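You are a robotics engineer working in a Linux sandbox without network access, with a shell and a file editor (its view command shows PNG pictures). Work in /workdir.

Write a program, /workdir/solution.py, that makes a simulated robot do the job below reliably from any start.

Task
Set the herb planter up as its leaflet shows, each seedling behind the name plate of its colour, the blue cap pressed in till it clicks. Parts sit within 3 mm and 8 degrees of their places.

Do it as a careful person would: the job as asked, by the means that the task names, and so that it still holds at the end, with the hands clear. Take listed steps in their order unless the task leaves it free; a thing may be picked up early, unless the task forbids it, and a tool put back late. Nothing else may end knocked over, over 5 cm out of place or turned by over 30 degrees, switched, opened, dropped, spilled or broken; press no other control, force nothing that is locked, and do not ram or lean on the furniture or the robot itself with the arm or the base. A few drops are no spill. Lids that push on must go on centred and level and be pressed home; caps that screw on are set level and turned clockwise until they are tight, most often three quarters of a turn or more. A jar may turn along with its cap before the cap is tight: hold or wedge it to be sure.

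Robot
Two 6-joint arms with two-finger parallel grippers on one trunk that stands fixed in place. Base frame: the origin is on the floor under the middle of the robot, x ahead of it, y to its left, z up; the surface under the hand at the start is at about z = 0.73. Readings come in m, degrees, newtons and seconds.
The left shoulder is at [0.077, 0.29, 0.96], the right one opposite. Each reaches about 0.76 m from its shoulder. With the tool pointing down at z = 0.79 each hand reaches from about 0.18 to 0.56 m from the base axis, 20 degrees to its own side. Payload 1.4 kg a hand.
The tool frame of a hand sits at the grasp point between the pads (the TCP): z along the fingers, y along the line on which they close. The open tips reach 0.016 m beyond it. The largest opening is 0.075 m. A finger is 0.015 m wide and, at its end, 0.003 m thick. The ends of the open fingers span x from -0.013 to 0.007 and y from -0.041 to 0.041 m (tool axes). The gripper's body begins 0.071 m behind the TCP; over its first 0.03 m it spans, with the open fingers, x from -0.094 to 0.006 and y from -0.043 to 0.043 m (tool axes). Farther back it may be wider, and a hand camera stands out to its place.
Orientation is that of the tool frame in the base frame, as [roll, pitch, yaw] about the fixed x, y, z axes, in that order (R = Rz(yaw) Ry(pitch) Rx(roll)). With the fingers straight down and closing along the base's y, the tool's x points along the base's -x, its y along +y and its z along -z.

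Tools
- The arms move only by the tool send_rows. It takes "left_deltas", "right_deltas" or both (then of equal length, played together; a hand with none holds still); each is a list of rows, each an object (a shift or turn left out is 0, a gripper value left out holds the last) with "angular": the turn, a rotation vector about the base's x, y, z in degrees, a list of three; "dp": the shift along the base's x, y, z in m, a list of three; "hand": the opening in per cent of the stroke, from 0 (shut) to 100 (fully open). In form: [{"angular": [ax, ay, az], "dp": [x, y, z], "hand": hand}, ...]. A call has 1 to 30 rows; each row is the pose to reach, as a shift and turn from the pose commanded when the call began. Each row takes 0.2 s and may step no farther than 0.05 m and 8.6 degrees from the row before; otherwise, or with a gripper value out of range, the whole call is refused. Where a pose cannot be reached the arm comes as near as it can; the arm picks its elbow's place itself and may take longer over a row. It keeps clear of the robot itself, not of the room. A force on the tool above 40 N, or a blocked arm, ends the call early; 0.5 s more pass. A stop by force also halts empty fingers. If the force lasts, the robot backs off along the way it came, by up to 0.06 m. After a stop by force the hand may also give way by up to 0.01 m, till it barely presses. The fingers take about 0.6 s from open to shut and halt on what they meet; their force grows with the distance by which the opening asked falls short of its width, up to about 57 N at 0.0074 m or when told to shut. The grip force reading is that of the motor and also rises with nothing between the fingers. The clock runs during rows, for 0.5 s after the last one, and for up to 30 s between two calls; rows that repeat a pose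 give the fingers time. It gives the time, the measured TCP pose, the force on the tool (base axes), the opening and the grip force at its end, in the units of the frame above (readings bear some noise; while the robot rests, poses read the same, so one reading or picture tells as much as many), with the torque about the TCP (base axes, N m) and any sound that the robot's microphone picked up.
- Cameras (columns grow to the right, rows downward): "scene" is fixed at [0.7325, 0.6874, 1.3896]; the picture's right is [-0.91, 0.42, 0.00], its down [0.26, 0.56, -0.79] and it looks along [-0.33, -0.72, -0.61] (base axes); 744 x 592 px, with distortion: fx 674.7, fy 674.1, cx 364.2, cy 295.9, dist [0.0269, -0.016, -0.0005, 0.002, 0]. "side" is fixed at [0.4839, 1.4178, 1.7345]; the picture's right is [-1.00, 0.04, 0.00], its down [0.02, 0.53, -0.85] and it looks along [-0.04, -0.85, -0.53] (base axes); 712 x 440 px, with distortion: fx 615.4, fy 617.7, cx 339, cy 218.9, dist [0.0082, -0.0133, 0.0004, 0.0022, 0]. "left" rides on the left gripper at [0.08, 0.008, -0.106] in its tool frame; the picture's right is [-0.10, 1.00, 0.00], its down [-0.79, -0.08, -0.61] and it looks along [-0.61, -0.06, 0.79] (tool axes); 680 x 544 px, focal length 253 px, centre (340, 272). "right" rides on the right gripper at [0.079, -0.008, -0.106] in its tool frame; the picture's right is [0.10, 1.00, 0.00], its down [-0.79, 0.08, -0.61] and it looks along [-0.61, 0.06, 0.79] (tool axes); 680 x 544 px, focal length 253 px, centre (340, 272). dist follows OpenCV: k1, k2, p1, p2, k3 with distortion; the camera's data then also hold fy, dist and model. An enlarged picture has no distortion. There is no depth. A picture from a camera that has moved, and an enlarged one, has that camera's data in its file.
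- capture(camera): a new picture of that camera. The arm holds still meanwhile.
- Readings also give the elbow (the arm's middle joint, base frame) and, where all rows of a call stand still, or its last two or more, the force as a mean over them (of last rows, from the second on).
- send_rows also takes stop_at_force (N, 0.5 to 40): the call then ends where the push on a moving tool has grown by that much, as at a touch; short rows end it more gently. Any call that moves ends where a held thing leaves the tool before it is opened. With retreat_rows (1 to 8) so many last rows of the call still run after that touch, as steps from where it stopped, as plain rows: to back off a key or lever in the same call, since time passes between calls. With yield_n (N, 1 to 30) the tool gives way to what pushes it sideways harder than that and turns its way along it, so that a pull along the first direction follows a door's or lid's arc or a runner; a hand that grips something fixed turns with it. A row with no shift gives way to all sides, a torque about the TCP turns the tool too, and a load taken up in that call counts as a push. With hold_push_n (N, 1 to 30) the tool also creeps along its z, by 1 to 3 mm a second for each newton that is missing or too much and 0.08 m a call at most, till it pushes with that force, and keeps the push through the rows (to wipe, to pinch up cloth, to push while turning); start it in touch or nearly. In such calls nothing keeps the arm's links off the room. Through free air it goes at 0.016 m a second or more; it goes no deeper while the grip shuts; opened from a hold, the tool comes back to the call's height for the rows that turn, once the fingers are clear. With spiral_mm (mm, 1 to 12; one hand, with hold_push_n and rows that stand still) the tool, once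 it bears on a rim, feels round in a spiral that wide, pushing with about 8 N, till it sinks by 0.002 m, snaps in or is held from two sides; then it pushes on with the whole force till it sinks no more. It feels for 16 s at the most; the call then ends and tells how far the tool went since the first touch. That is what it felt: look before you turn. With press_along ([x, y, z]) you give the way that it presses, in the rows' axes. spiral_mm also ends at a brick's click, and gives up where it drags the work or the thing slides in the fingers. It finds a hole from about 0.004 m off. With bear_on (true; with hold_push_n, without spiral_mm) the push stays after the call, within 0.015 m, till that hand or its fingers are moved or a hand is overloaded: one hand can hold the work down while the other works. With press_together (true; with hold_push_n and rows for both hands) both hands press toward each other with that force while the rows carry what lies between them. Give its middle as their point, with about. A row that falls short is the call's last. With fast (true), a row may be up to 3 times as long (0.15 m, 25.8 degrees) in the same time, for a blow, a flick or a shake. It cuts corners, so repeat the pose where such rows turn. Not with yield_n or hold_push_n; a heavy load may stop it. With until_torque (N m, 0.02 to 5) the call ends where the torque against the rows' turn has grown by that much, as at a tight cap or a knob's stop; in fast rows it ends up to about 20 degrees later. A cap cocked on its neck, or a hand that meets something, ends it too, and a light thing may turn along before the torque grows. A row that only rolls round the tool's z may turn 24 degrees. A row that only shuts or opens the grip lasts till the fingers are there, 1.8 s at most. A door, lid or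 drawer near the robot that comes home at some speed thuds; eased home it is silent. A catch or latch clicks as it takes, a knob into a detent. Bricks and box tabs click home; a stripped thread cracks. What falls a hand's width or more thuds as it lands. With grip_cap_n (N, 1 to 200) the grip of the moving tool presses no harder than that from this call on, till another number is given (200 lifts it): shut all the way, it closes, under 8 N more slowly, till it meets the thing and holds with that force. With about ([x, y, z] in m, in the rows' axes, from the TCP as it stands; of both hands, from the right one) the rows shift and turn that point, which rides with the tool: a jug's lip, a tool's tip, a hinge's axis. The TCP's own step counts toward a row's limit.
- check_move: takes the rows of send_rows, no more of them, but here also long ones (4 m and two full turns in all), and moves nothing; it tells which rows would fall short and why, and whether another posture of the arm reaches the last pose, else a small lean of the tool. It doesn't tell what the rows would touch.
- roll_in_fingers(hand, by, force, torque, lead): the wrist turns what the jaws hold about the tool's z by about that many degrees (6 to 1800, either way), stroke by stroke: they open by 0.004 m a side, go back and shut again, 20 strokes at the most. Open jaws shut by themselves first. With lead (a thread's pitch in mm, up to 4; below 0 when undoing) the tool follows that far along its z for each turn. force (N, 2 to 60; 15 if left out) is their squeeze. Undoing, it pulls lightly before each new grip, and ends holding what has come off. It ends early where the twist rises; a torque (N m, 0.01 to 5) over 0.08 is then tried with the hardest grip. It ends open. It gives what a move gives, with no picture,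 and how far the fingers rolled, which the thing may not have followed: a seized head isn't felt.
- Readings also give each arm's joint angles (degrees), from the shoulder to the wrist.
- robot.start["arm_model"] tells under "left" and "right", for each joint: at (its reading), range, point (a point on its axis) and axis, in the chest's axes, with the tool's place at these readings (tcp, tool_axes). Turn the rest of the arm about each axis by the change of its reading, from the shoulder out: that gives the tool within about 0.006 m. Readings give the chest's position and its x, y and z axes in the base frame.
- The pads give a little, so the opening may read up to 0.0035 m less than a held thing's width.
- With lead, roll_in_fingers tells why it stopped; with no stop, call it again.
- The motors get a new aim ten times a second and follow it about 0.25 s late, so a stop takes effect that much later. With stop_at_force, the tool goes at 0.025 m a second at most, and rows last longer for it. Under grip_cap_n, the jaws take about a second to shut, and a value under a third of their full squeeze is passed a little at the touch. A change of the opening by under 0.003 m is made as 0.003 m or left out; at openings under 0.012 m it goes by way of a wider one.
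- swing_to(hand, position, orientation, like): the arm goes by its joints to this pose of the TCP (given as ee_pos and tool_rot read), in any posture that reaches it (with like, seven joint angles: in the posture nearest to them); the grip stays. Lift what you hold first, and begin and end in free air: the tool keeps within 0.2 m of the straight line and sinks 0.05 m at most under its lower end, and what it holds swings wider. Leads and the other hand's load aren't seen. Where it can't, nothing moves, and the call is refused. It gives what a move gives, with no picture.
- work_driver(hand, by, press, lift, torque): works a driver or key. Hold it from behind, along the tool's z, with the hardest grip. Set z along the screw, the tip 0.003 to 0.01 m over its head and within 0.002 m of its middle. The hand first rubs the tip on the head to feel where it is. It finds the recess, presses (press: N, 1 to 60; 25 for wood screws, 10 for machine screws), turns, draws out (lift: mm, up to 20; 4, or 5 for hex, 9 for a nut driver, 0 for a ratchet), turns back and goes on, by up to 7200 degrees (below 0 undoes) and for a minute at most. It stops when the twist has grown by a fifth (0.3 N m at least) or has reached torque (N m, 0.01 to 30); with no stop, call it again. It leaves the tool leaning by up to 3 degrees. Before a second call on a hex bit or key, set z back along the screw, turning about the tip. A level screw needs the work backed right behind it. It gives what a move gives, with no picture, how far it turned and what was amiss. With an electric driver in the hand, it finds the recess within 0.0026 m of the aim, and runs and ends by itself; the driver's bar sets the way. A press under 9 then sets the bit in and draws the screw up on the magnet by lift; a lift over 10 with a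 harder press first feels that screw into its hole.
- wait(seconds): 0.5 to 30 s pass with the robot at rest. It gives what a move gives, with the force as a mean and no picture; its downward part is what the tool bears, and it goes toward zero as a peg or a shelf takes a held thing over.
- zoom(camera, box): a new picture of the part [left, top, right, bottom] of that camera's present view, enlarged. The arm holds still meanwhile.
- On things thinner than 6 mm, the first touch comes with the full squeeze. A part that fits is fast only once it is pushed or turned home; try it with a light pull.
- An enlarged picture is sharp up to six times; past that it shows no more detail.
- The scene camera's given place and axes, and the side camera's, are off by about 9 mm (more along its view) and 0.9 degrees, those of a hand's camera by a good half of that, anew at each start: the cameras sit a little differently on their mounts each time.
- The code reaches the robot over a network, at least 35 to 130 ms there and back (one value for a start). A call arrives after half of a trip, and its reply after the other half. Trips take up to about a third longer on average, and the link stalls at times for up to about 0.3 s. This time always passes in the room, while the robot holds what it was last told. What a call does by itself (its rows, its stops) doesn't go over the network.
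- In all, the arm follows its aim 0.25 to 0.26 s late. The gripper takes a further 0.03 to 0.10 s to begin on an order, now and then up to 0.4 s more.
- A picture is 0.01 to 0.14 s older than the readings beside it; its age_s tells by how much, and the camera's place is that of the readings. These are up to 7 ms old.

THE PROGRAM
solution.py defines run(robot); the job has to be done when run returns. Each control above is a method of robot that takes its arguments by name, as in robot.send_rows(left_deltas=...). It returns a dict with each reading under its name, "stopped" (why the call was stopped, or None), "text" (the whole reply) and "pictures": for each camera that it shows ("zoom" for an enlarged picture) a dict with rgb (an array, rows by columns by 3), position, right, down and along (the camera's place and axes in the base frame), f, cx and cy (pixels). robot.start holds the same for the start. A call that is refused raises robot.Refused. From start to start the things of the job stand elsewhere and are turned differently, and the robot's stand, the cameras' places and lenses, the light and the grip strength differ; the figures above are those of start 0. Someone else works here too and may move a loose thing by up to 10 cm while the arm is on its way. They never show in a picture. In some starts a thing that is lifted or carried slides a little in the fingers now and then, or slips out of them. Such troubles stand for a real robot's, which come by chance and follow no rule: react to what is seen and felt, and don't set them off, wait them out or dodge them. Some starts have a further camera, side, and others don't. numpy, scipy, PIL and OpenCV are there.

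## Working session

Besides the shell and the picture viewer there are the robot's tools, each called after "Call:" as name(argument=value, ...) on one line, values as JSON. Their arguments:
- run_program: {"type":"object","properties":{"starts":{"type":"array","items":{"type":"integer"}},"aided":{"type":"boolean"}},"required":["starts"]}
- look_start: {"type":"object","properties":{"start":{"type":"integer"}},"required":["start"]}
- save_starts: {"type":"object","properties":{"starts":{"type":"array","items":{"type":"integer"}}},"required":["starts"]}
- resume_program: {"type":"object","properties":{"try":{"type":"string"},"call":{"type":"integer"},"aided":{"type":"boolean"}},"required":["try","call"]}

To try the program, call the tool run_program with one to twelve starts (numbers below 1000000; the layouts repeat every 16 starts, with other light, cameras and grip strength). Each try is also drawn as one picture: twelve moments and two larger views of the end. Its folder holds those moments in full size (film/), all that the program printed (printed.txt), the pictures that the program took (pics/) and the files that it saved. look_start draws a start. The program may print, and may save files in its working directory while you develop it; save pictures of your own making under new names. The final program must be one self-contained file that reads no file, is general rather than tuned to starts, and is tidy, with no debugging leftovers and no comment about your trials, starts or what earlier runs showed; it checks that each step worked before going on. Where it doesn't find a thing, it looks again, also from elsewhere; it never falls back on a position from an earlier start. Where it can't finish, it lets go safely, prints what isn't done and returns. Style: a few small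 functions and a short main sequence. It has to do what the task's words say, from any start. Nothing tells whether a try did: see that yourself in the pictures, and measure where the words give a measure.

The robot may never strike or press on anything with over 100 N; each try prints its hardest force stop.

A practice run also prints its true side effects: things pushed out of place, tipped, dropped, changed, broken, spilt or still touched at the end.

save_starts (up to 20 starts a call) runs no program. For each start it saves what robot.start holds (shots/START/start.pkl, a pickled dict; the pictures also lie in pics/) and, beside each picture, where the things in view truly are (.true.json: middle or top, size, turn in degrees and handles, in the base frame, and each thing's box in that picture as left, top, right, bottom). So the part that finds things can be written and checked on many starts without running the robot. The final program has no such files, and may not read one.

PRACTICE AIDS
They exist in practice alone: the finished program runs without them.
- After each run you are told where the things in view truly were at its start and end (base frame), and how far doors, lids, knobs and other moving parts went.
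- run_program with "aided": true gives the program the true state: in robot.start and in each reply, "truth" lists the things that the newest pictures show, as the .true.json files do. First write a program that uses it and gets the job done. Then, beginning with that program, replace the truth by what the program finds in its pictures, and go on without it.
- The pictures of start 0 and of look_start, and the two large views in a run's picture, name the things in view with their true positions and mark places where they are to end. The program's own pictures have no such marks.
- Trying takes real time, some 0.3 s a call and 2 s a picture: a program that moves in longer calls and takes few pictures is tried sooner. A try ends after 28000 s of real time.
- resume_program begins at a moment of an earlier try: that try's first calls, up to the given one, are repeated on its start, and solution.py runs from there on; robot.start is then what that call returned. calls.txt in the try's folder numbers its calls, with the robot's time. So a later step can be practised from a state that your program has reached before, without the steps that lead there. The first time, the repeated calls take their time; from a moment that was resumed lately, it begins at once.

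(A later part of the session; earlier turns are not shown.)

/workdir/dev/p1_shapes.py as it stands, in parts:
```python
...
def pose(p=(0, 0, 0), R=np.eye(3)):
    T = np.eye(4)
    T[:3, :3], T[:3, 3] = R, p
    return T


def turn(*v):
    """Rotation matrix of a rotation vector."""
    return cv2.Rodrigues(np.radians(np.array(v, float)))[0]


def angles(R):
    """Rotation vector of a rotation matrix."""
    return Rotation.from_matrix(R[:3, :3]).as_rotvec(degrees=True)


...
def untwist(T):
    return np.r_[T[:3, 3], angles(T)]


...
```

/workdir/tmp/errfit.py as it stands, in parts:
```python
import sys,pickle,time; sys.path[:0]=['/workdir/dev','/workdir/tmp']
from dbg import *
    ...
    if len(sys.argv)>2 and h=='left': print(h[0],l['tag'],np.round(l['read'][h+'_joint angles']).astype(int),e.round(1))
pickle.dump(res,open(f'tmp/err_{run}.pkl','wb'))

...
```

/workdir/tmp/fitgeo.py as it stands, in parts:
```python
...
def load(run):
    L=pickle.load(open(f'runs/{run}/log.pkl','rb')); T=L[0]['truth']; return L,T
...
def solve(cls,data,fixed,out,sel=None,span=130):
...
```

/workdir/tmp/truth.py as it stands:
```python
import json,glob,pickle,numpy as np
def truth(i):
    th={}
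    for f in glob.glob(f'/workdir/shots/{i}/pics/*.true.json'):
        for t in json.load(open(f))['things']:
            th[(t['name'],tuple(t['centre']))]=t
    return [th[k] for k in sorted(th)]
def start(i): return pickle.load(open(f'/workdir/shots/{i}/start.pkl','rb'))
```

```bash
cd /workdir; cat > tmp/errmodel.py <<'E'
import sys,pickle,time; sys.path[:0]=['/workdir/dev','/workdir/tmp']
from dbg import *
from truth import start
def fk(model,q):
    T=np.eye(4); J=[]
    for k in (0,1,3,4,5,6):
        a=np.array(model['axis'][k]); p=np.array(model['point'][k])*1000+[0,0,960]
        J.append((T[:3,:3]@a,put(T,p)))
        T=T@pose(p)@pose(R=turn(*(a*(q[k]-model['at'][k]))))@pose(-p)
    return T@pose(np.array(model['tcp'])*1000+[0,0,960],np.array(model['tool_axes']).T),J
m=start(15)['arm_model']
np.set_printoptions(linewidth=200,suppress=True)
for run in('007_start15','007_start23'):
  res=pickle.load(open(f'tmp/err_{run}.pkl','rb'))
  for h in('left','right'):
    A=[];E=[];A2=[]
    for hh,tag,q,Tr,Tt,F in res:
        if hh!=h: continue
        T,J=fk(m[h],q); p=Tr[:3,3]
        E.append(np.r_[Tt[:3,3]-p,angles(Tt@inv(Tr))])
        Jm=np.array([np.r_[np.radians(np.cross(a,p-o)),a] for a,o in J]).T
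        R=Tr[:3,:3]; tl=np.block([[R,0*R],[0*R,R]])
        A.append(np.hstack([Jm,np.eye(6)[:,:3],tl]))
        g=np.radians(np.array([np.cross(p-o,[0,0,-1])@a for a,o in J]))/5
        A2.append(np.hstack([A[-1],Jm*g]))
    E=np.array(E); print(run,h,'mean',E.mean(0).round(1),'sd',E.std(0).round(2),'fk-read',untwist(inv(T)@Tr).round(1))
    for A_,sig in((A,[1]*6+[1]*3+[1,1,1,.3,.3,.3]),(A2,[1]*6+[1]*3+[1,1,1,.3,.3,.3]+[1]*6)):
        W=np.array([1,1,1,4,4,4]); M=(np.array(A_)*W[None,:,None]).reshape(-1,len(sig)); y=(E*W).ravel()
        x=np.linalg.solve(M.T@M+np.diag(np.array(sig)**-2.),M.T@y); r=E-np.array(A_)@x
        print('   resid',r.std(0).round(2),'max',np.abs(r).max(0).round(1),x.round(1))
E
python3 tmp/errmodel.py
```

```text
007_start15 left mean [-0.9 -1.3 -1.4  0.9 -0.9 -0.2] sd [1.31 1.5  2.29 0.43 0.35 0.23] fk-read [-47.3 -64.2  18.6 -24.4  -0.5 -65.4]
   resid [1.24 1.3  2.25 0.4  0.28 0.25] max [2.8 3.3 5.3 0.9 0.8 0.7] [ 0.5 -0.1 -0.1 -0.6  1.3 -0.  -2.9  0.7 -1.   0.8 -0.3  1.5 -0.1  0.5  0. ]
   resid [1.25 1.29 2.22 0.39 0.27 0.25] max [2.9 3.3 5.5 0.9 0.8 0.7] [ 0.5  0.6 -0.4 -0.5  1.4 -0.  -3.2  0.8 -0.8  0.9 -0.4  0.9  0.   0.5  0.   0.  -0.3  0.1 -0.5 -0.7 -0. ]
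007_start15 right mean [ 0.4 -4.1 -1.7 -1.3  0.5  0.1] sd [1.34 2.18 1.62 0.36 0.43 0.35] fk-read [ 0.4  0.3  0.2 -0.   0.1 -0.1]
   resid [1.2  1.81 1.67 0.4  0.38 0.38] max [2.6 3.7 4.6 1.3 1.  0.8] [ 0.2  0.   0.5  0.4  0.9 -0.2  3.2 -0.1  0.6  0.2 -0.9 -0.6 -0.   0.2  0. ]
   resid [1.2  1.82 1.59 0.4  0.37 0.38] max [2.5 3.7 4.3 1.2 0.9 0.8] [ 0.2  0.   1.1  0.5  0.9 -0.2  2.9 -0.3  0.6  0.5 -0.8 -0.4 -0.1  0.1  0.   0.   0.1 -1.   1.3  0.5  0. ]
007_start23 left mean [-0.5  0.9 -2.   0.3  0.8  0.6] sd [1.47 1.28 1.64 0.31 0.4  0.34] fk-read [-49.6 -65.   17.4 -24.1  -0.5 -66. ]
   resid [1.41 1.2  1.4  0.21 0.4  0.32] max [3.9 2.7 4.5 0.5 1.  0.9] [ 0.1  0.7 -0.7  0.7 -0.1  0.6  1.4  1.4  0.7  1.1  0.2 -0.  -0.2  0.2 -0.1]
   resid [1.36 1.14 1.4  0.22 0.35 0.32] max [3.  2.9 4.5 0.5 0.8 0.9] [ 0.1  0.7 -0.3  0.7  0.   0.7  1.1  1.5  0.4  1.1 -0.3 -1.3 -0.   0.2 -0.   0.   0.1 -0.5 -1.  -0.7 -0. ]
007_start23 right mean [-1.3  5.   1.6  0.2 -3.4  0.4] sd [1.7  1.41 2.1  0.36 0.62 0.35] fk-read [-0.1 -0.  -0.3  0.1  0.  -0. ]
   resid [1.69 1.21 0.94 0.26 0.62 0.28] max [4.9 4.  2.4 0.8 1.7 0.6] [ 0.6 -1.2  1.3 -3.   1.4 -0.3 -6.5  1.1 -2.6  0.9 -0.2 -0.2  0.1 -0.1 -0. ]
   resid [1.69 1.19 0.92 0.26 0.61 0.28] max [4.9 4.  2.2 0.8 1.7 0.6] [ 0.6 -0.7  0.4 -3.   1.4 -0.3 -6.3  1.2 -2.4  1.  -0.2  0.1  0.1 -0.1 -0.   0.  -0.4  1.1 -0.8  0.8 -0. ]
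```

```bash
cd /workdir; ls; ls dev tmp runs; cat dev/p1_shapes.py
```

```text
dev
pics
runs
shots
solution.py
start0
tmp
dev:
__pycache__
base.py
dbg.py
exp.py
geo.py
p1_shapes.py
p2_fit.py
vis.py

runs:
002_start11
003_start0
004_start13
004_start14
004_start15
004_start4
005_start15
006_start13
006_start15
007_start15
007_start23

tmp:
a.png
b.png
cap.pkl
colours.py
cup.pkl
err_007_start15.pkl
err_007_start23.pkl
errfit.py
errmodel.py
fing.py
fing2.py
fitgeo.py
grid.py
lid.pkl
m0.png
m1.png
m2.png
m3.png
montage.py
pot.pkl
stick.pkl
trough.pkl
truth.py
import itertools

import cv2
import numpy as np
from scipy.spatial.transform import Rotation

# ---------------------------------------------------------------- geometry (mm and degrees)

TABLE = 730.0


def pose(p=(0, 0, 0), R=np.eye(3)):
    T = np.eye(4)
    T[:3, :3], T[:3, 3] = R, p
    return T


def turn(*v):
    """Rotation matrix of a rotation vector."""
    return cv2.Rodrigues(np.radians(np.array(v, float)))[0]


def angles(R):
    """Rotation vector of a rotation matrix."""
    return Rotation.from_matrix(R[:3, :3]).as_rotvec(degrees=True)


def twist(x):
    return pose(x[:3], turn(*x[3:]))


def untwist(T):
    return np.r_[T[:3, 3], angles(T)]


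def inv(T):
    return pose(-T[:3, :3].T @ T[:3, 3], T[:3, :3].T)


def put(T, P):
    return P @ T[:3, :3].T + T[:3, 3]


def raised(T, dz):
    return pose((0, 0, dz)) @ T


def norm(v):
    return np.linalg.norm(v, axis=-1)


def grid(*axes):
    return np.array(list(itertools.product(*axes)), float)


def box_dist(P, lo, hi):
    q = np.maximum(np.array(lo, float) - P, P - np.array(hi, float))
    deepest = np.maximum(np.maximum(q[..., 0], q[..., 1]), q[..., 2])
    return norm(np.maximum(q, 0)) + np.minimum(deepest, 0)


def line(a, b, n):
    """n edge samples, each a point and its direction."""
    a, b = np.array(a, float), np.array(b, float)
    return np.hstack([a + (np.arange(n)[:, None] + .5) / n * (b - a), np.tile((b - a) / norm(b - a), (n, 1))])


def ring(r, z, x=0, n=28):
    a = np.arange(n) * 2 * np.pi / n
    return np.stack([x + r * np.cos(a), r * np.sin(a), z + 0 * a, -np.sin(a), np.cos(a), 0 * a], 1)


def rectangle(x0, x1, y0, y1, z, nx, ny, cut):
    return np.vstack([line((x0 + cut, y, z), (x1 - cut, y, z), nx) for y in (y0, y1)]
                     + [line((x, y0 + cut, z), (x, y1 - cut, z), ny) for x in (x0, x1)])


def box_edges(lo, hi, n):
    return np.vstack([rectangle(lo[0], hi[0], lo[1], hi[1], z, n[0], n[1], .5) for z in (lo[2], hi[2])]
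                     + [line((x, y, lo[2]), (x, y, hi[2]), n[2]) for x in (lo[0], hi[0]) for y in (lo[1], hi[1])])


def box_skin(lo, hi, step):
    P = grid(*[np.linspace(a, b, int(np.ceil((b - a) / step)) + 1) for a, b in zip(lo, hi)])
    return P[box_dist(P, lo, hi) > -1e-6]


# ---------------------------------------------------------------- the shapes of the kit
# A shape has bounds (lo, hi), a distance function, the edges seen from an eye and skin points.

CUP_X, CAP_X, STICK_X, SLOT_Y = (-92, -28, 36), 86, 116, -53.7
FLOOR_Z, SLOT_Z, RIM_Z, LID_Z = 4.8, 14.8, 62, (7.5, 16)


class Block:
    def __init__(self, lo, hi, samples=(10, 4, 6)):
        self.lo, self.hi = np.array(lo, float), np.array(hi, float)
        self.lines, self.skin = box_edges(lo, hi, samples), box_skin(lo, hi, 8)
        self.painted = self.skin

    def dist(self, P):
        return box_dist(P, self.lo, self.hi)

    def edges(self, eye):
        return self.lines


class Lid(Block):
    HOLES = [(x, 21.2) for x in CUP_X] + [(CAP_X, 10.45), (STICK_X, 4.75)]

    def __init__(self):
        super().__init__((-135, -29, LID_Z[0]), (135, 29, LID_Z[1]), (26, 8, 2))
        self.lines = np.vstack([self.lines] + [ring(r, z, x, 24) for x, r in self.HOLES for z in LID_Z])
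        top = grid(np.arange(-131, 132, 9), (-25, -13, 0, 13, 25), [LID_Z[1]])
        self.painted = top[self.dist(top - (0, 0, 4)) < -2]

    def dist(self, P):
        holes = [r - np.hypot(P[..., 0] - x, P[..., 1]) for x, r in self.HOLES]
        return np.max([super().dist(P)] + holes, 0)


class Trough:
    """Its origin lies under the middle of the tub; x runs to the right and y to the back."""
    lo, hi = np.array([-140., -66, 0]), np.array([140., 38, RIM_Z])
    lines = np.vstack([rectangle(-133, 133, -26.8, 26.8, FLOOR_Z, 24, 5, 8)]
                      + [rectangle(x - a, x + a, SLOT_Y - b, SLOT_Y + b, z, n, 3, .7) for x in CUP_X
                         for a, b, z, n in ((22.7, 2.6, SLOT_Z, 10), (26.5, 6.9, SLOT_Z, 7), (26.5, 6.9, FLOOR_Z, 7))])
    rounded = np.vstack([rectangle(-131, 131, -24.8, 24.8, RIM_Z - 2, 24, 6, 6),
                         rectangle(-138, 138, -64, 36, FLOOR_Z - 2, 24, 10, 3),
                         [row for x in (-1, 1) for y in (-1, 1) for row in line((x * 130, y * 23.8, 10), (x * 130, y * 23.8, 56), 6)]])
    painted = np.vstack([grid(range(-120, 121, 20), (-27, -22.5, 22.5, 27), (20, 45)),
                         grid(range(-120, 121, 20), (-38, 0), [FLOOR_Z])])

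    def dist(self, P):
        tub = np.maximum(box_dist(P, (-130.5, -24.3, 0), (130.5, 24.3, RIM_Z - 2.5)) - 2,
                         -box_dist(P, (-129, -22.8, FLOOR_Z), (129, 22.8, 200)))
        Q = P - (0, SLOT_Y, 0)
        Q[..., 0] -= CUP_X[1] + 64 * np.clip(np.round((Q[..., 0] - CUP_X[1]) / 64), -1, 1)
        slots = np.maximum(box_dist(Q, (-26.5, -6.9, 0), (26.5, 6.9, SLOT_Z)),
                           -box_dist(Q, (-22.7, -2.6, FLOOR_Z), (22.7, 2.6, 200)))
        return np.min([tub, slots, box_dist(P, (-138, -64, 2), (138, 36, FLOOR_Z - 2)) - 2], 0)

    def edges(self, eye):
        side = np.cross(self.rounded[:, 3:], eye - self.rounded[:, :3])
        side = np.pad(2 * side / norm(side)[:, None], ((0, 0), (0, 3)))
        return np.vstack([self.lines, self.rounded + side, self.rounded - side])


class Lathe:
    """A round part, from its profile of (radius, height) and the rings that show as edges."""

    def __init__(self, profile, rings, bore=None, plant=None, painted_from=0):
        self.profile, self.bore, self.plant = np.array(profile, float), bore, plant
        r, self.top = self.profile[:, 0].max(), profile[-1][1]
        self.lo, self.hi = np.array([-r, -r, 0]), np.array([r, r, plant or self.top])
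        self.lines = np.vstack([ring(*c) for c in rings])
        heights = np.linspace(0, self.top, int(self.top / 5) + 2)
        self.skin = np.vstack([ring(self.radius(z), z, n=14)[:, :3] for z in heights]
                              + [ring(r / 2, self.top, n=6)[:, :3]] * (not plant))
        self.painted = self.skin[self.skin[:, 2] >= painted_from]

    def radius(self, z):
        return np.interp(z, self.profile[:, 1], self.profile[:, 0])

    def dist(self, P):
        r, z = np.hypot(P[..., 0], P[..., 1]), P[..., 2]
        d = np.maximum(r - self.radius(z), np.maximum(-z, z - self.top))
        if self.bore:
            d = np.maximum(d, np.minimum(self.bore - r, z - 3))
        if self.plant:
            d = np.minimum(d, np.maximum(r - 12, np.maximum(self.top - z, z - self.plant)))
        return d

    def edges(self, eye):
        found, bearing = [self.lines], np.arctan2(eye[1], eye[0])
        for (r0, z0), (r1, z1) in zip(self.profile, self.profile[1:]):
            if z1 - z0 > 3:
                half = np.arccos(np.clip((r0 + (r1 - r0) / (z1 - z0) * (eye[2] - z0)) / max(norm(eye[:2]), 1), -1, 1))
                found += [line((r0 * np.cos(a), r0 * np.sin(a), z0), (r1 * np.cos(a), r1 * np.sin(a), z1),
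                               int((z1 - z0) / 2.5) + 2) for a in (bearing - half, bearing + half)]
        return np.vstack(found)


class Hand:
    """Fingers, gripper body and wrist in the tool frame, at a given opening."""
    lo, hi = np.array([-100., -65, -190]), np.array([10., 65, 16])

    def __init__(self, gap):
        self.half = gap / 2

    def dist(self, P):
        x, y, z = P[..., 0], np.abs(P[..., 1]) - self.half, P[..., 2]
        finger = np.max([x - 6.5, np.interp(z, (-65, -45, -20, 0, 13), (-94, -46.4, -28.8, -15.9, -4.2)) - x,
                         -y, y - np.interp(z, (-55, -14, 13), (24.8, 7.6, 2.7)), z - 13.1, -75 - z], 0)
        wrist = np.maximum(np.hypot(x + 44, P[..., 1]) - 31, np.abs(z + 140) - 50)
        return np.min([finger, wrist, box_dist(P, (-94, -46, -100), (7, 46, -61))], 0)

    def edges(self, eye):
        found = []
        for s in (-1, 1):
            outer = [(6.5, s * (self.half + t), z) for t, z in ((0, 13.1), (2.7, 13.1), (7.55, -14), (21, -46))]
            inner = [(x, s * self.half, z) for x, z in ((6.5, 13.1), (-4.2, 13.1), (-15.9, 0), (-28.8, -20))]
            found += [line(a, b, int(norm(np.subtract(a, b)) / 2.2) + 1)
                      for path in (outer, inner) for a, b in zip(path, path[1:])]
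        return np.vstack(found)


TROUGH, LID = Trough(), Lid()
PLATE = Block((-22, -2, 0), (22, 2, 36), (12, 2, 10))
RACK = Block((-110, -20, 0), (110, 20, 16))
CUP = Lathe([(17.3, 0), (19.2, 20), (19.3, 36.4), (25.7, 36.41), (25.7, 44)],
            [(17.3, 0), (25.7, 36.4), (25.7, 44), (18, 44)], bore=17.5)
POT = Lathe([(13, 0), (16, 36.5), (16, 52)], [(13, 0), (16, 52)], plant=85)
CAP = Lathe([(9.3, 0), (10.2, 1.5), (10.2, 8), (13.5, 8.01), (13.5, 18.8), (12.3, 20)],
            [(9.3, 0), (13.5, 8), (13.5, 18.8), (12.3, 20)])
STICK = Lathe([(4, 0), (4, 53.8), (8, 53.81), (8, 66.5), (6.5, 68)], [(8, 53.8), (8, 66.5), (6.5, 68)],
              painted_from=54)
JAR = Lathe([(24, 0), (24, 46)], [(24, 0), (24, 46)])
STAND = Lathe([(24, 0), (24, 28)], [(24, 28)])
```

```bash
cd /workdir; cat dev/p2_fit.py; cat dev/dbg.py; cat dev/base.py; cat tmp/truth.py
```

```text
from p1_shapes import *
# ---------------------------------------------------------------- fitting shapes to pictures


class Body:
    """A thing, hand or camera: a pose on the table or on a parent body, and how far a fit may shift it."""

    def __init__(self, T, shape=None, parent=None, slack=0, name="", colour=None):
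        self.T, self.shape, self.parent, self.name, self.colour = T, shape, parent, name, colour
        self.slack = np.zeros(6) + slack

    def chain(self):
        return [self] + (self.parent.chain() if self.parent else [])

    @property
    def world(self):
        return self.parent.world @ self.T if self.parent else self.T

    def attach(self, parent):
        self.T, self.parent = inv(parent.world) @ self.world if parent else self.world, parent


class View:
    """A picture without distortion, the camera that took it, and the bodies that may hide things in it."""

    def __init__(self, picture, camera=None, hiders=(), white=None):
        self.rgb, self.f = picture["rgb"], picture["f"]
        self.centre = np.array([picture["cx"], picture["cy"]]) - .5
        if "dist" in picture:
            K = np.array([[self.f, 0, self.centre[0]], [0, self.f, self.centre[1]], [0, 0, 1]])
            lens = K.copy()
            lens[1, 1] = picture["fy"]
            self.rgb = cv2.undistort(self.rgb, lens, np.array(picture["dist"]), None, K)
        self.size = np.array(self.rgb.shape[1::-1])
        self.log = np.log(cv2.GaussianBlur(self.rgb.astype(np.float32), (0, 0), .8) + 25)
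        self.camera, self.hiders = camera or Body(camera_pose(picture)), list(hiders)
        self.white, self.pyramid = table_colour(self.rgb) if white is None else white, []

    def maps(self, level):
        """Evidence for edges in eight directions and for each colour, halved in size `level` times."""
        if not self.pyramid:
            self.pyramid.append(np.array(edge_maps(self.log) + colour_maps(self.rgb / self.white)))
        while len(self.pyramid) <= level:
            self.pyramid.append(np.array([cv2.pyrDown(m) for m in self.pyramid[-1]]))
        return self.pyramid[level]

    def evidence(self, Q, kinds, level):
        """What the maps of these kinds hold where the camera sees the points Q."""
        maps, uv = self.maps(level), self.pixels(Q)
        u, v = np.moveaxis(np.clip(uv / 2 ** level + .5, 0, np.array(maps.shape[:0:-1]) - 1).astype(int), -1, 0)
        return np.minimum(maps[kinds, v, u] * np.where(kinds < 8, 1.4 ** level, 1), 1)

    def pixels(self, Q):
        return Q[..., :2] / np.maximum(Q[..., 2:], 1) * self.f + self.centre

    def project(self, P):
        return self.pixels(put(inv(self.camera.world), P))

    def inside(self, uv, border=4):
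        return (uv > border).all(-1) & (uv < self.size - 1 - border).all(-1)


HUES = {"purple": (268, 30, .17), "green": (135, 40, .15), "yellow": (50, 10, .33), "blue": (218, 16, .22),
        "red": (357, 16, .28), "wood": (31, 10, .2), "cream": (50, 30, .035)}
COLOURS = [*HUES, "black"]


def table_colour(rgb):
    pixels = rgb[::4, ::4].reshape(-1, 3)
    return np.median(pixels[pixels.min(1) >= np.percentile(pixels.min(1), 85)], 0).astype(np.float32)


def colour_maps(balanced):
    hue, sat, value = cv2.split(cv2.cvtColor(cv2.GaussianBlur(balanced, (0, 0), .8), cv2.COLOR_RGB2HSV))
    maps = [np.clip(3 - 2.5 * np.abs((hue - h + 180) % 360 - 180) / width, 0, 1) * np.clip(2.5 * sat / s - 2, 0, 1)
            for h, width, s in HUES.values()]
    maps[-1] *= np.clip((.24 - sat) * 15, 0, 1)
    return maps + [np.clip((.46 - value) * 8, 0, 1) * np.clip((.42 - sat) * 8, 0, 1)]


def edge_maps(log):
    gx, gy = cv2.Sobel(log, -1, 1, 0) / 8, cv2.Sobel(log, -1, 0, 1) / 8
    xx, xy, yy = (cv2.GaussianBlur(cv2.transform(m, np.ones((1, 3))), (0, 0), .7) for m in (gx * gx, gx * gy, gy * gy))
    strength, direction = np.sqrt(xx + yy), np.arctan2(2 * xy, xx - yy)
    crest = np.clip((strength - .008) * 40, 0, 1) * np.clip(3 * strength / (cv2.dilate(strength, np.ones((5, 5))) + 1e-6) - 1.5, 0, 1)
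    return [crest * np.clip(2.2 * np.cos(direction - k * np.pi / 4) - 1, 0, 1) for k in range(8)]


def camera_pose(picture):
    axes = np.array([picture["right"], picture["down"], picture["along"]]).T
    return pose(1000 * np.array(picture["position"]), Rotation.from_matrix(axes).as_matrix())


def hidden(P, eye, shape, margin):
    """Which points the shape hides from the eye, all in the shape's frame."""
    length = norm(eye - P)
    ray = (eye - P) / length[:, None] + 1e-9
    cuts = np.stack([(shape.lo - 2 - P) / ray, (shape.hi + 2 - P) / ray])
    t, end = np.maximum(cuts.min(0).max(1), 1.), np.minimum(cuts.max(0).min(1), length - 5)
    result, live = np.zeros(len(P), bool), np.flatnonzero(t < end)
    while len(live):
        steps = t[live, None] + np.arange(12) * 1.3
        d = shape.dist(P[live, None] + steps[..., None] * ray[live, None])
        result[live] = ((d < np.minimum(margin, .4 * steps - 1.5).clip(-.25)) & (steps < end[live, None])).any(1)
        t[live] = steps[:, -1] + np.maximum(1.3, .7 * d[:, -1])
        live = live[~result[live] & (t[live] < end[live])]
    return result


def in_sight(view, body, P, others):
    """Which of the body's points show in the view."""
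    eye, W = view.camera.world[:3, 3], put(body.world, P)
    seen = view.inside(view.project(W)) & (put(inv(view.camera.world), W)[:, 2] > 20)
    for other in [body] + [b for b in [*view.hiders, *others] if b is not body]:
        back = inv(other.world)
        if seen.any():
            seen[seen] = ~hidden(put(back, W[seen]), put(back, eye), other.shape, -.25 if other is body else 1.2)
    return seen


def edge_samples(view, body):
    """The body's edge points in the camera frame, their pixels and the edges' normals in the picture."""
    T = inv(view.camera.world) @ body.world
    E = body.shape.edges(inv(T)[:3, 3])
    Q = put(T, E[:, :3])
    uv = view.pixels(Q)
    along = view.pixels(Q + E[:, 3:] @ T[:3, :3].T) - uv
    return E[:, :3], Q, uv, along[:, ::-1] * (1, -1) / (norm(along)[:, None] + 1e-9)


def find_edges(view, uv, normal, reach):
    """The offset of the likeliest edge along each normal, and how clear it is."""
    s = np.arange(-reach - 1, reach + 1.01, .5)
    profile = 0
    for k in (-2.4, -1.2, 0, 1.2, 2.4):
        at = (uv[:, None] + s[:, None] * normal[:, None] + k * normal[:, None, ::-1] * (1, -1)).astype(np.float32)
        profile += cv2.remap(view.log, at[..., 0], at[..., 1], cv2.INTER_CUBIC, borderMode=cv2.BORDER_REPLICATE) / 5
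    g, s = norm(profile[:, 2:] - profile[:, :-2]), s[2:-2]
    a, b, c = g[:, :-2], g[:, 1:-1], g[:, 2:]
    merit = ((b >= a) & (b > c)) * np.sqrt(np.minimum(b, .25)) * np.exp(-(s / reach) ** 2)
    best = np.arange(len(uv)), merit.argmax(1)
    a, b, c = a[best], b[best], c[best]
    offset = s[best[1]] + .25 * np.clip((a - c) / np.minimum(a - 2 * b + c, -1e-9), -1, 1)
    return offset, np.clip((b - .015) / .05, 0, 1) * (merit[best] > 0)


def pixel_slopes(view, body, Q, normal, free):
    """How each edge sample moves along its normal as the free bodies shift and turn."""
    pull = view.f / Q[:, 2:] * np.c_[normal, -(normal * Q[:, :2]).sum(1) / Q[:, 2]]
    J = np.zeros((len(Q), len(free), 6))
    for k, b in enumerate(free):
        sign = (b in body.chain()) - (b in view.camera.chain())
        if sign:
            T = inv(b.world) @ view.camera.world
            local = pull @ T[:3, :3].T
            J[:, k] = sign * np.c_[local, np.radians(np.cross(put(T, Q), local))]
    return J.reshape(len(Q), -1)


def fit(pairs, others=(), reaches=(8, 5, 3, 2, 2)):
    """Shift every body that has slack until the edges of the (view, body) pairs lie on those of the pictures.

    Returns for each pair how many edge samples are in sight and what share of them agrees.
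    """
    free = list({id(b): b for v, body in pairs for b in v.camera.chain() + body.chain() if b.slack.any()}.values())
    origin, stiffness = [b.T for b in free], np.maximum(np.ravel([b.slack for b in free]), 1e-4) ** -2.
    seen = {}
    for round_, reach in enumerate(reaches):
        rows = {}
        for k, (view, body) in enumerate(pairs):
            P, Q, uv, normal = edge_samples(view, body)
            if round_ in (0, len(reaches) - 2):
                seen[k] = in_sight(view, body, P, others)
            if seen[k].any():
                Q, uv, normal = Q[seen[k]], uv[seen[k]], normal[seen[k]]
                rows[k] = (pixel_slopes(view, body, Q, normal, free), *find_edges(view, uv, normal, reach))
        if not rows or not free:
            break
        J, offset, clear = (np.concatenate(column) for column in zip(*rows.values()))
        x, dx = np.ravel([untwist(inv(T) @ b.T) for T, b in zip(origin, free)]), np.zeros(J.shape[1])
        for sharpness in (2, 2.4, 2.8, 3.2, 3.6):
            w = clear / (1 + ((offset - J @ dx) * sharpness / reach) ** 2) ** 2 / max(1, reach / 3) ** 2
            dx = np.linalg.solve(J.T @ (J * w[:, None]) + np.diag(stiffness), J.T @ (w * offset) - stiffness * x)
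        for b, step in zip(free, dx.reshape(-1, 6)):
            b.T = b.T @ twist(step)
    return [(len(rows[k][1]), np.mean((np.abs(rows[k][1]) < 1.2) * rows[k][2])) if k in rows else (0, 0.)
            for k in range(len(pairs))]


def marks(view, body, others, most):
    """Points of the body that show, in the camera frame, with the kind of evidence that each should meet."""
    P, Q, _, normal = edge_samples(view, body)
    kinds = np.round(np.arctan2(normal[:, 1], normal[:, 0]) * 8 / np.pi).astype(int) % 8
    found = [(Q, kinds, in_sight(view, body, P, others))]
    if body.colour:
        P = body.shape.painted
        found.append((put(inv(view.camera.world) @ body.world, P), np.full(len(P), 8 + COLOURS.index(body.colour)),
                      in_sight(view, body, P, others)))
    picks = [np.flatnonzero(seen) for _, _, seen in found]
    picks = [k[np.linspace(0, len(k) - 1, min(len(k), n)).astype(int)] for k, n in zip(picks, (most, most // 2))]
    return (np.concatenate([column[i][k] for column, k in zip(found, picks)]) for i in (0, 1))


def twists(X):
    T = np.tile(np.eye(4), (len(X), 1, 1))
    T[:, :3, :3], T[:, :3, 3] = Rotation.from_rotvec(X[:, 3:], degrees=True).as_matrix(), X[:, :3]
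    return T


def shifted(view, mover, Q, changes):
    """The camera-frame points Q after each of these changes to the mover."""
    A = inv(view.camera.world) @ mover.world
    T = (A @ (np.linalg.inv(changes) if mover in view.camera.chain() else changes) @ inv(A)).astype(np.float32)
    return Q.astype(np.float32) @ T[:, :3, :3].transpose(0, 2, 1) + T[:, None, :3, 3]


def search(pairs, mover, others=()):
    """Shift one body, well beyond its slack, to where the pairs agree best with their pictures, coarse to fine."""
    found = [(view, *marks(view, body, others, 400 // len(pairs) + 20)) for view, body in pairs]
    found = [entry for entry in found if len(entry[1])]
    if not found:
        return
    probes = twists(np.vstack([np.zeros(6), np.diag(mover.slack) / 10]))
    moves = np.hstack([view.pixels(shifted(view, mover, Q, probes)).reshape(7, -1) for view, Q, _ in found])
    metric = 100 * (moves[1:] - moves[0]) @ (moves[1:] - moves[0]).T / moves.shape[1]
    top = int(np.clip(np.log2(np.sqrt(np.trace(metric))) - .5, 1, 4))
    random = np.random.default_rng(0)
    X = random.normal(size=(2000, 6)) * random.uniform(.3, 1.8, (2000, 1)) * (mover.slack > 0)
    for level in [*np.repeat(range(top, 0, -1), 2), 0, 0]:
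        changes = twists(X * mover.slack)
        score = np.hstack([view.evidence(shifted(view, mover, Q, changes), kinds, level) for view, Q, kinds in found])
        X = X[np.argsort(.002 * (X ** 2).sum(1) - score.mean(1))[:30]]
        steps = random.multivariate_normal(np.zeros(6), np.linalg.inv(metric * 3 / 4 ** level + 2 * np.eye(6)), 600)
        X = np.vstack([X, np.tile(X, (20, 1)) + steps * (mover.slack > 0)])
    mover.T = mover.T @ twist(X[0] * mover.slack)
from p2_fit import *
import p2_fit
def draw(view,bodies,scale=1,gain=.65,others=None):
    im=(255*(view.rgb[:,:,::-1]/255.)**gain).astype(np.uint8); im=cv2.resize(im,None,fx=scale,fy=scale,interpolation=cv2.INTER_CUBIC)
    for b in bodies:
        P,Q,uv,n=edge_samples(view,b); k=in_sight(view,b,P,bodies if others is None else others)
        if not k.any(): continue
        off,w=find_edges(view,uv[k],n[k],2)
        for u,o,c in zip(uv[k],off,w):
            cv2.circle(im,tuple(np.int32(((u+.5)*scale-.5)*8)),8,(0,255,0) if abs(o)<1.2 and c>.2 else (0,0,255),-1,cv2.LINE_AA,3)
    return im
def tool(r,h): return pose(np.array(r[h+'_ee_pos'])*1000,Rotation.from_euler('xyz',r[h+'_tool_rot'],degrees=True).as_matrix())
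def true_bodies(T):
    out=[]
    for t in T:
        n=t['name']; s=TROUGH if 'trough' in n else LID if 'lid' in n else CUP if 'cup' in n else POT if 'seedl' in n else PLATE if 'name pl' in n else CAP if 'cap' in n else STICK if n=='dipstick' else JAR if 'jar' in n else None
        if s is None: continue
        W=pose((t['centre'][0]*1000,t['centre'][1]*1000,t['foot_top_z'][0]*1000),turn(0,0,t['yaw']))
        if s is TROUGH: W=W@pose((0,14,0))
        c={'bas':'purple','chi':'green','thy':'yellow','fil':'blue','dip':'red','gro':'black'}.get(n[:3],'wood' if s is LID else 'cream' if s is TROUGH else None)
        out.append(Body(W,s,name=n,colour=c))
        if n=='thyme name plate': out.append(Body(raised(W,-6),RACK,name='rack'))
    return out
import numpy as np, cv2, pickle, os, sys, time
from scipy.spatial.transform import Rotation as Rot
def toolR(az, lean):
    return (Rot.from_euler('z',az,degrees=True)*Rot.from_euler('y',180-lean,degrees=True)).as_matrix()
def proj(p,P):
    q=(np.atleast_2d(P)-p['position'])@np.array([p['right'],p['down'],p['along']]).T
    return q[:,:2]/q[:,2:]*p['f']+[p['cx'],p['cy']], q[:,2]
class Dev:
    def __init__(s,robot):
        s.robot=robot; s.r=robot.start; s.log=[]
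    def pose(s,h):
        r=s.r; return np.array(r[h+'_ee_pos']), Rot.from_euler('xyz',r[h+'_tool_rot'],degrees=True).as_matrix()
    def go(s,h,p,R,hand=None,n=None,hold=0,quiet=False,**kw):
        p0,R0=s.pose(h); dp=np.array(p)-p0; w=Rot.from_matrix(R@R0.T).as_rotvec(degrees=True)
        n=n or min(30,max(1,int(np.ceil(max(np.linalg.norm(dp)/.03,np.linalg.norm(w)/7)))))
        rows=[dict(dp=list(dp*min(k/n,1)),angular=list(w*min(k/n,1))) for k in range(1,n+1+hold)]
        if hand is not None:
            for r in rows: r['hand']=hand
        r=s.robot.send_rows(**{h+'_deltas':rows},**kw); s.r=r
        p1,R1=s.pose(h)
        if not quiet: print(h,'asked',np.round(dp*1000,1),np.round(w,1),'err',np.round((p1-p)*1000,1),np.round(Rot.from_matrix(R1@R.T).as_rotvec(degrees=True),1),r[h+'_wrist_force'],r['stopped'])
        return r
    def snap(s,cam,box=None,tag=''):
        r=s.robot.capture(camera=cam) if box is None else s.robot.zoom(camera=cam,box=[float(b) for b in box])
        pic=list(r['pictures'].values())[0]
        s.log.append(dict(tag=tag,cam=cam,box=box,pic=pic,truth=r.get('truth'),read={k:v for k,v in s.r.items() if k!='pictures'}))
        return pic
    def zoom_on(s,cam,pic,P,size,tag):
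        uv,z=proj(pic,P); u,v=uv[0]; H,W=pic['rgb'].shape[:2]
        h=max(size/2*pic['f']/z[0],H/12)
        if z[0]<0 or not(0<u<W and 0<v<H): return
        return s.snap(cam,[max(0,u-h*W/H),max(0,v-h),min(W,u+h*W/H),min(H,v+h)],tag)
    def save(s): pickle.dump(s.log,open('log.pkl','wb'))
import json,glob,pickle,numpy as np
def truth(i):
    th={}
    for f in glob.glob(f'/workdir/shots/{i}/pics/*.true.json'):
        for t in json.load(open(f))['things']:
            th[(t['name'],tuple(t['centre']))]=t
    return [th[k] for k in sorted(th)]
def start(i): return pickle.load(open(f'/workdir/shots/{i}/start.pkl','rb'))
```

```bash
cd /workdir; cat > tmp/show.py <<'E'
import sys; sys.path.insert(0,'tmp')
from truth import *
for i in map(int,sys.argv[1:]):
    print('== layout',i)
    for t in truth(i):
        print('  ',t['name'],np.round(np.array(t['centre'])*1000).astype(int),round(t['yaw']) if 'yaw' in t else None, np.round(np.array(t.get('size',[0]))*1000).astype(int))
E
python tmp/show.py 0 5; python - <<'E'
import sys; sys.path.insert(0,'/workdir/tmp')
from truth import *
s=start(0); print(s.keys()); print(s['arm_model']); print({k:v for k,v in s['pictures']['scene'].items() if k!='rgb'})
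print(json.load(open('/workdir/shots/0/pics/000_scene.true.json'))['things'][0])
print([ 'side' in start(i)['pictures'] for i in range(16)])
E
```

```text
== layout 0
   basil name plate [321  49 754] -138 [44  4 36]
   basil seedling [ 340 -168  772] 163 [32 32 85]
   chives name plate [432 150 754] -138 [44  4 36]
   chives seedling [ 415 -271  772] -166 [32 32 85]
   dipstick [282 -18 770] -126 [16 16 68]
   dipstick block [282 -18 744] -126 [40 40 28]
   filler cap [ 217 -115  740] 85 [27 27 20]
   growing cup [548 158 752] -19 [51 51 44]
   growing cup [648 197 752] 88 [51 51 44]
   growing cup [712  23 752] 175 [51 51 44]
   label rack [376 100 738] -138 [220  40  16]
   planter lid [ 541 -115  738] 41 [270  58  16]
   planter trough [464 -26 761] -135 [280 104  62]
   thyme name plate [376 100 754] -138 [44  4 36]
   thyme seedling [ 284 -136  772] -150 [32 32 85]
   wooden tray [ 170 -339  747] -135 [225 300  35]
== layout 5
   basil name plate [ 509 -192  754] -41 [44  4 36]
   basil seedling [ 702 -198  772] -37 [32 32 85]
   cherry jar [163 219 753] -72 [48 48 46]
   chives name plate [396 -93 754] -41 [44  4 36]
   chives seedling [ 786 -102  772] -20 [32 32 85]
   dipstick [ 546 -275  770] -62 [16 16 68]
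   fig jar [343 279 753] -27 [48 48 46]
   filler cap [ 622 -324  740] -32 [27 27 20]
   growing cup [320  -2 752] -160 [51 51 44]
   growing cup [359 132 752] 147 [51 51 44]
   growing cup [480 243 752] -37 [51 51 44]
   lemon jar [283 219 753] -45 [48 48 46]
   planter lid [488 140 738] -136 [270  58  16]
   plum jar [223 159 753] -63 [48 48 46]
   thyme name plate [ 453 -143  754] -41 [44  4 36]
   thyme seedling [ 656 -238  772] -130 [32 32 85]
dict_keys(['stopped', 'text', 'clock', 'left_ee_pos', 'left_tool_rot', 'left_wrist_force', 'left_wrist_torque', 'left_finger_gap', 'left_grasp_force', 'left_joint angles', 'left_elbow', 'right_ee_pos', 'right_tool_rot', 'right_wrist_force', 'right_wrist_torque', 'right_finger_gap', 'right_grasp_force', 'right_joint angles', 'right_elbow', 'chest position', 'chest axes', 'pictures', 'arm_model'])
{'left': {'at': [30.25, 14.49, 0.0, 93.56, 71.54, 89.58, 29.67], 'range': [[-148.0, 173.0], [-88.0, 118.0], [0.0, 0.0], [2.0, 175.0], [-88.0, 88.0], [2.0, 178.0], [-118.0, 118.0]], 'point': [[0.06, 0.3, -0.0409], [0.0773, 0.2899, 0.0], [0.0773, 0.2899, 0.0], [0.1343, 0.2566, 0.2556], [0.3516, 0.1299, 0.2367], [0.3862, 0.1098, 0.163], [0.3522, 0.1293, 0.1274]], 'axis': [[0.0, 0.0, -1.0], [0.5038, 0.8638, 0.0], [0.0, 0.0, 0.0], [0.5038, 0.8638, 0.0], [0.5038, 0.8638, 0.0], [0.8638, -0.5038, 0.0071], [-0.0025, 0.0099, 0.9999]], 'slides': [False, False, False, False, False, False, False], 'tcp': [0.3085, 0.1285, -0.0037], 'tool_axes': [[-0.9999, 0.0101, -0.0026], [0.0101, 0.9999, -0.0099], [0.0025, -0.0099, -0.9999]]}, 'right': {'at': [43.67, 16.04, 0.0, 86.93, 76.51, 90.12, 43.1], 'range': [[-148.0, 173.0], [-88.0, 118.0], [0.0, 0.0], [2.0, 175.0], [-88.0, 88.0], [2.0, 178.0], [-118.0, 118.0]], 'point': [[0.06, -0.3, -0.0409], [0.0744, -0.2862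, 0.0], [0.0744, -0.2862, 0.0], [0.1272, -0.2358, 0.2537], [0.3096, -0.0616, 0.2572], [0.3387, -0.0339, 0.1836], [0.3104, -0.061, 0.1479]], 'axis': [[0.0, 0.0, 1.0], [-0.6905, 0.7233, 0.0], [0.0, 0.0, 0.0], [-0.6905, 0.7233, 0.0], [-0.6905, 0.7233, 0.0], [-0.7233, -0.6905, -0.0092], [0.0081, 0.0048, -1.0]], 'slides': [False, False, False, False, False, False, False], 'tcp': [0.2675, -0.0608, 0.0166], 'tool_axes': [[-0.9999, -0.01, -0.0082], [-0.01, 0.9999, 0.0047], [0.0081, 0.0048, -1.0]]}}
{'position': array([0.7325, 0.6874, 1.3896]), 'right': array([-0.9077,  0.4197,  0.    ]), 'down': array([ 0.258 ,  0.5579, -0.7888]), 'along': array([-0.331 , -0.716 , -0.6147]), 'f': 674.7, 'cx': 364.2, 'cy': 295.9, 'fy': 674.1, 'dist': array([ 0.0269, -0.016 , -0.0005,  0.002 ,  0.    ]), 'model': 'radial', 'age_s': 0.023}
{'name': 'planter lid', 'centre': [0.541, -0.115, 0.738], 'size': [0.27, 0.058, 0.016], 'yaw': 41.0, 'tilt': 0, 'foot_top_z': [0.73, 0.746], 'box': [181, 253, 308, 366]}
[True, True, True, True, True, True, True, True, True, True, True, True, True, True, True, True]
```

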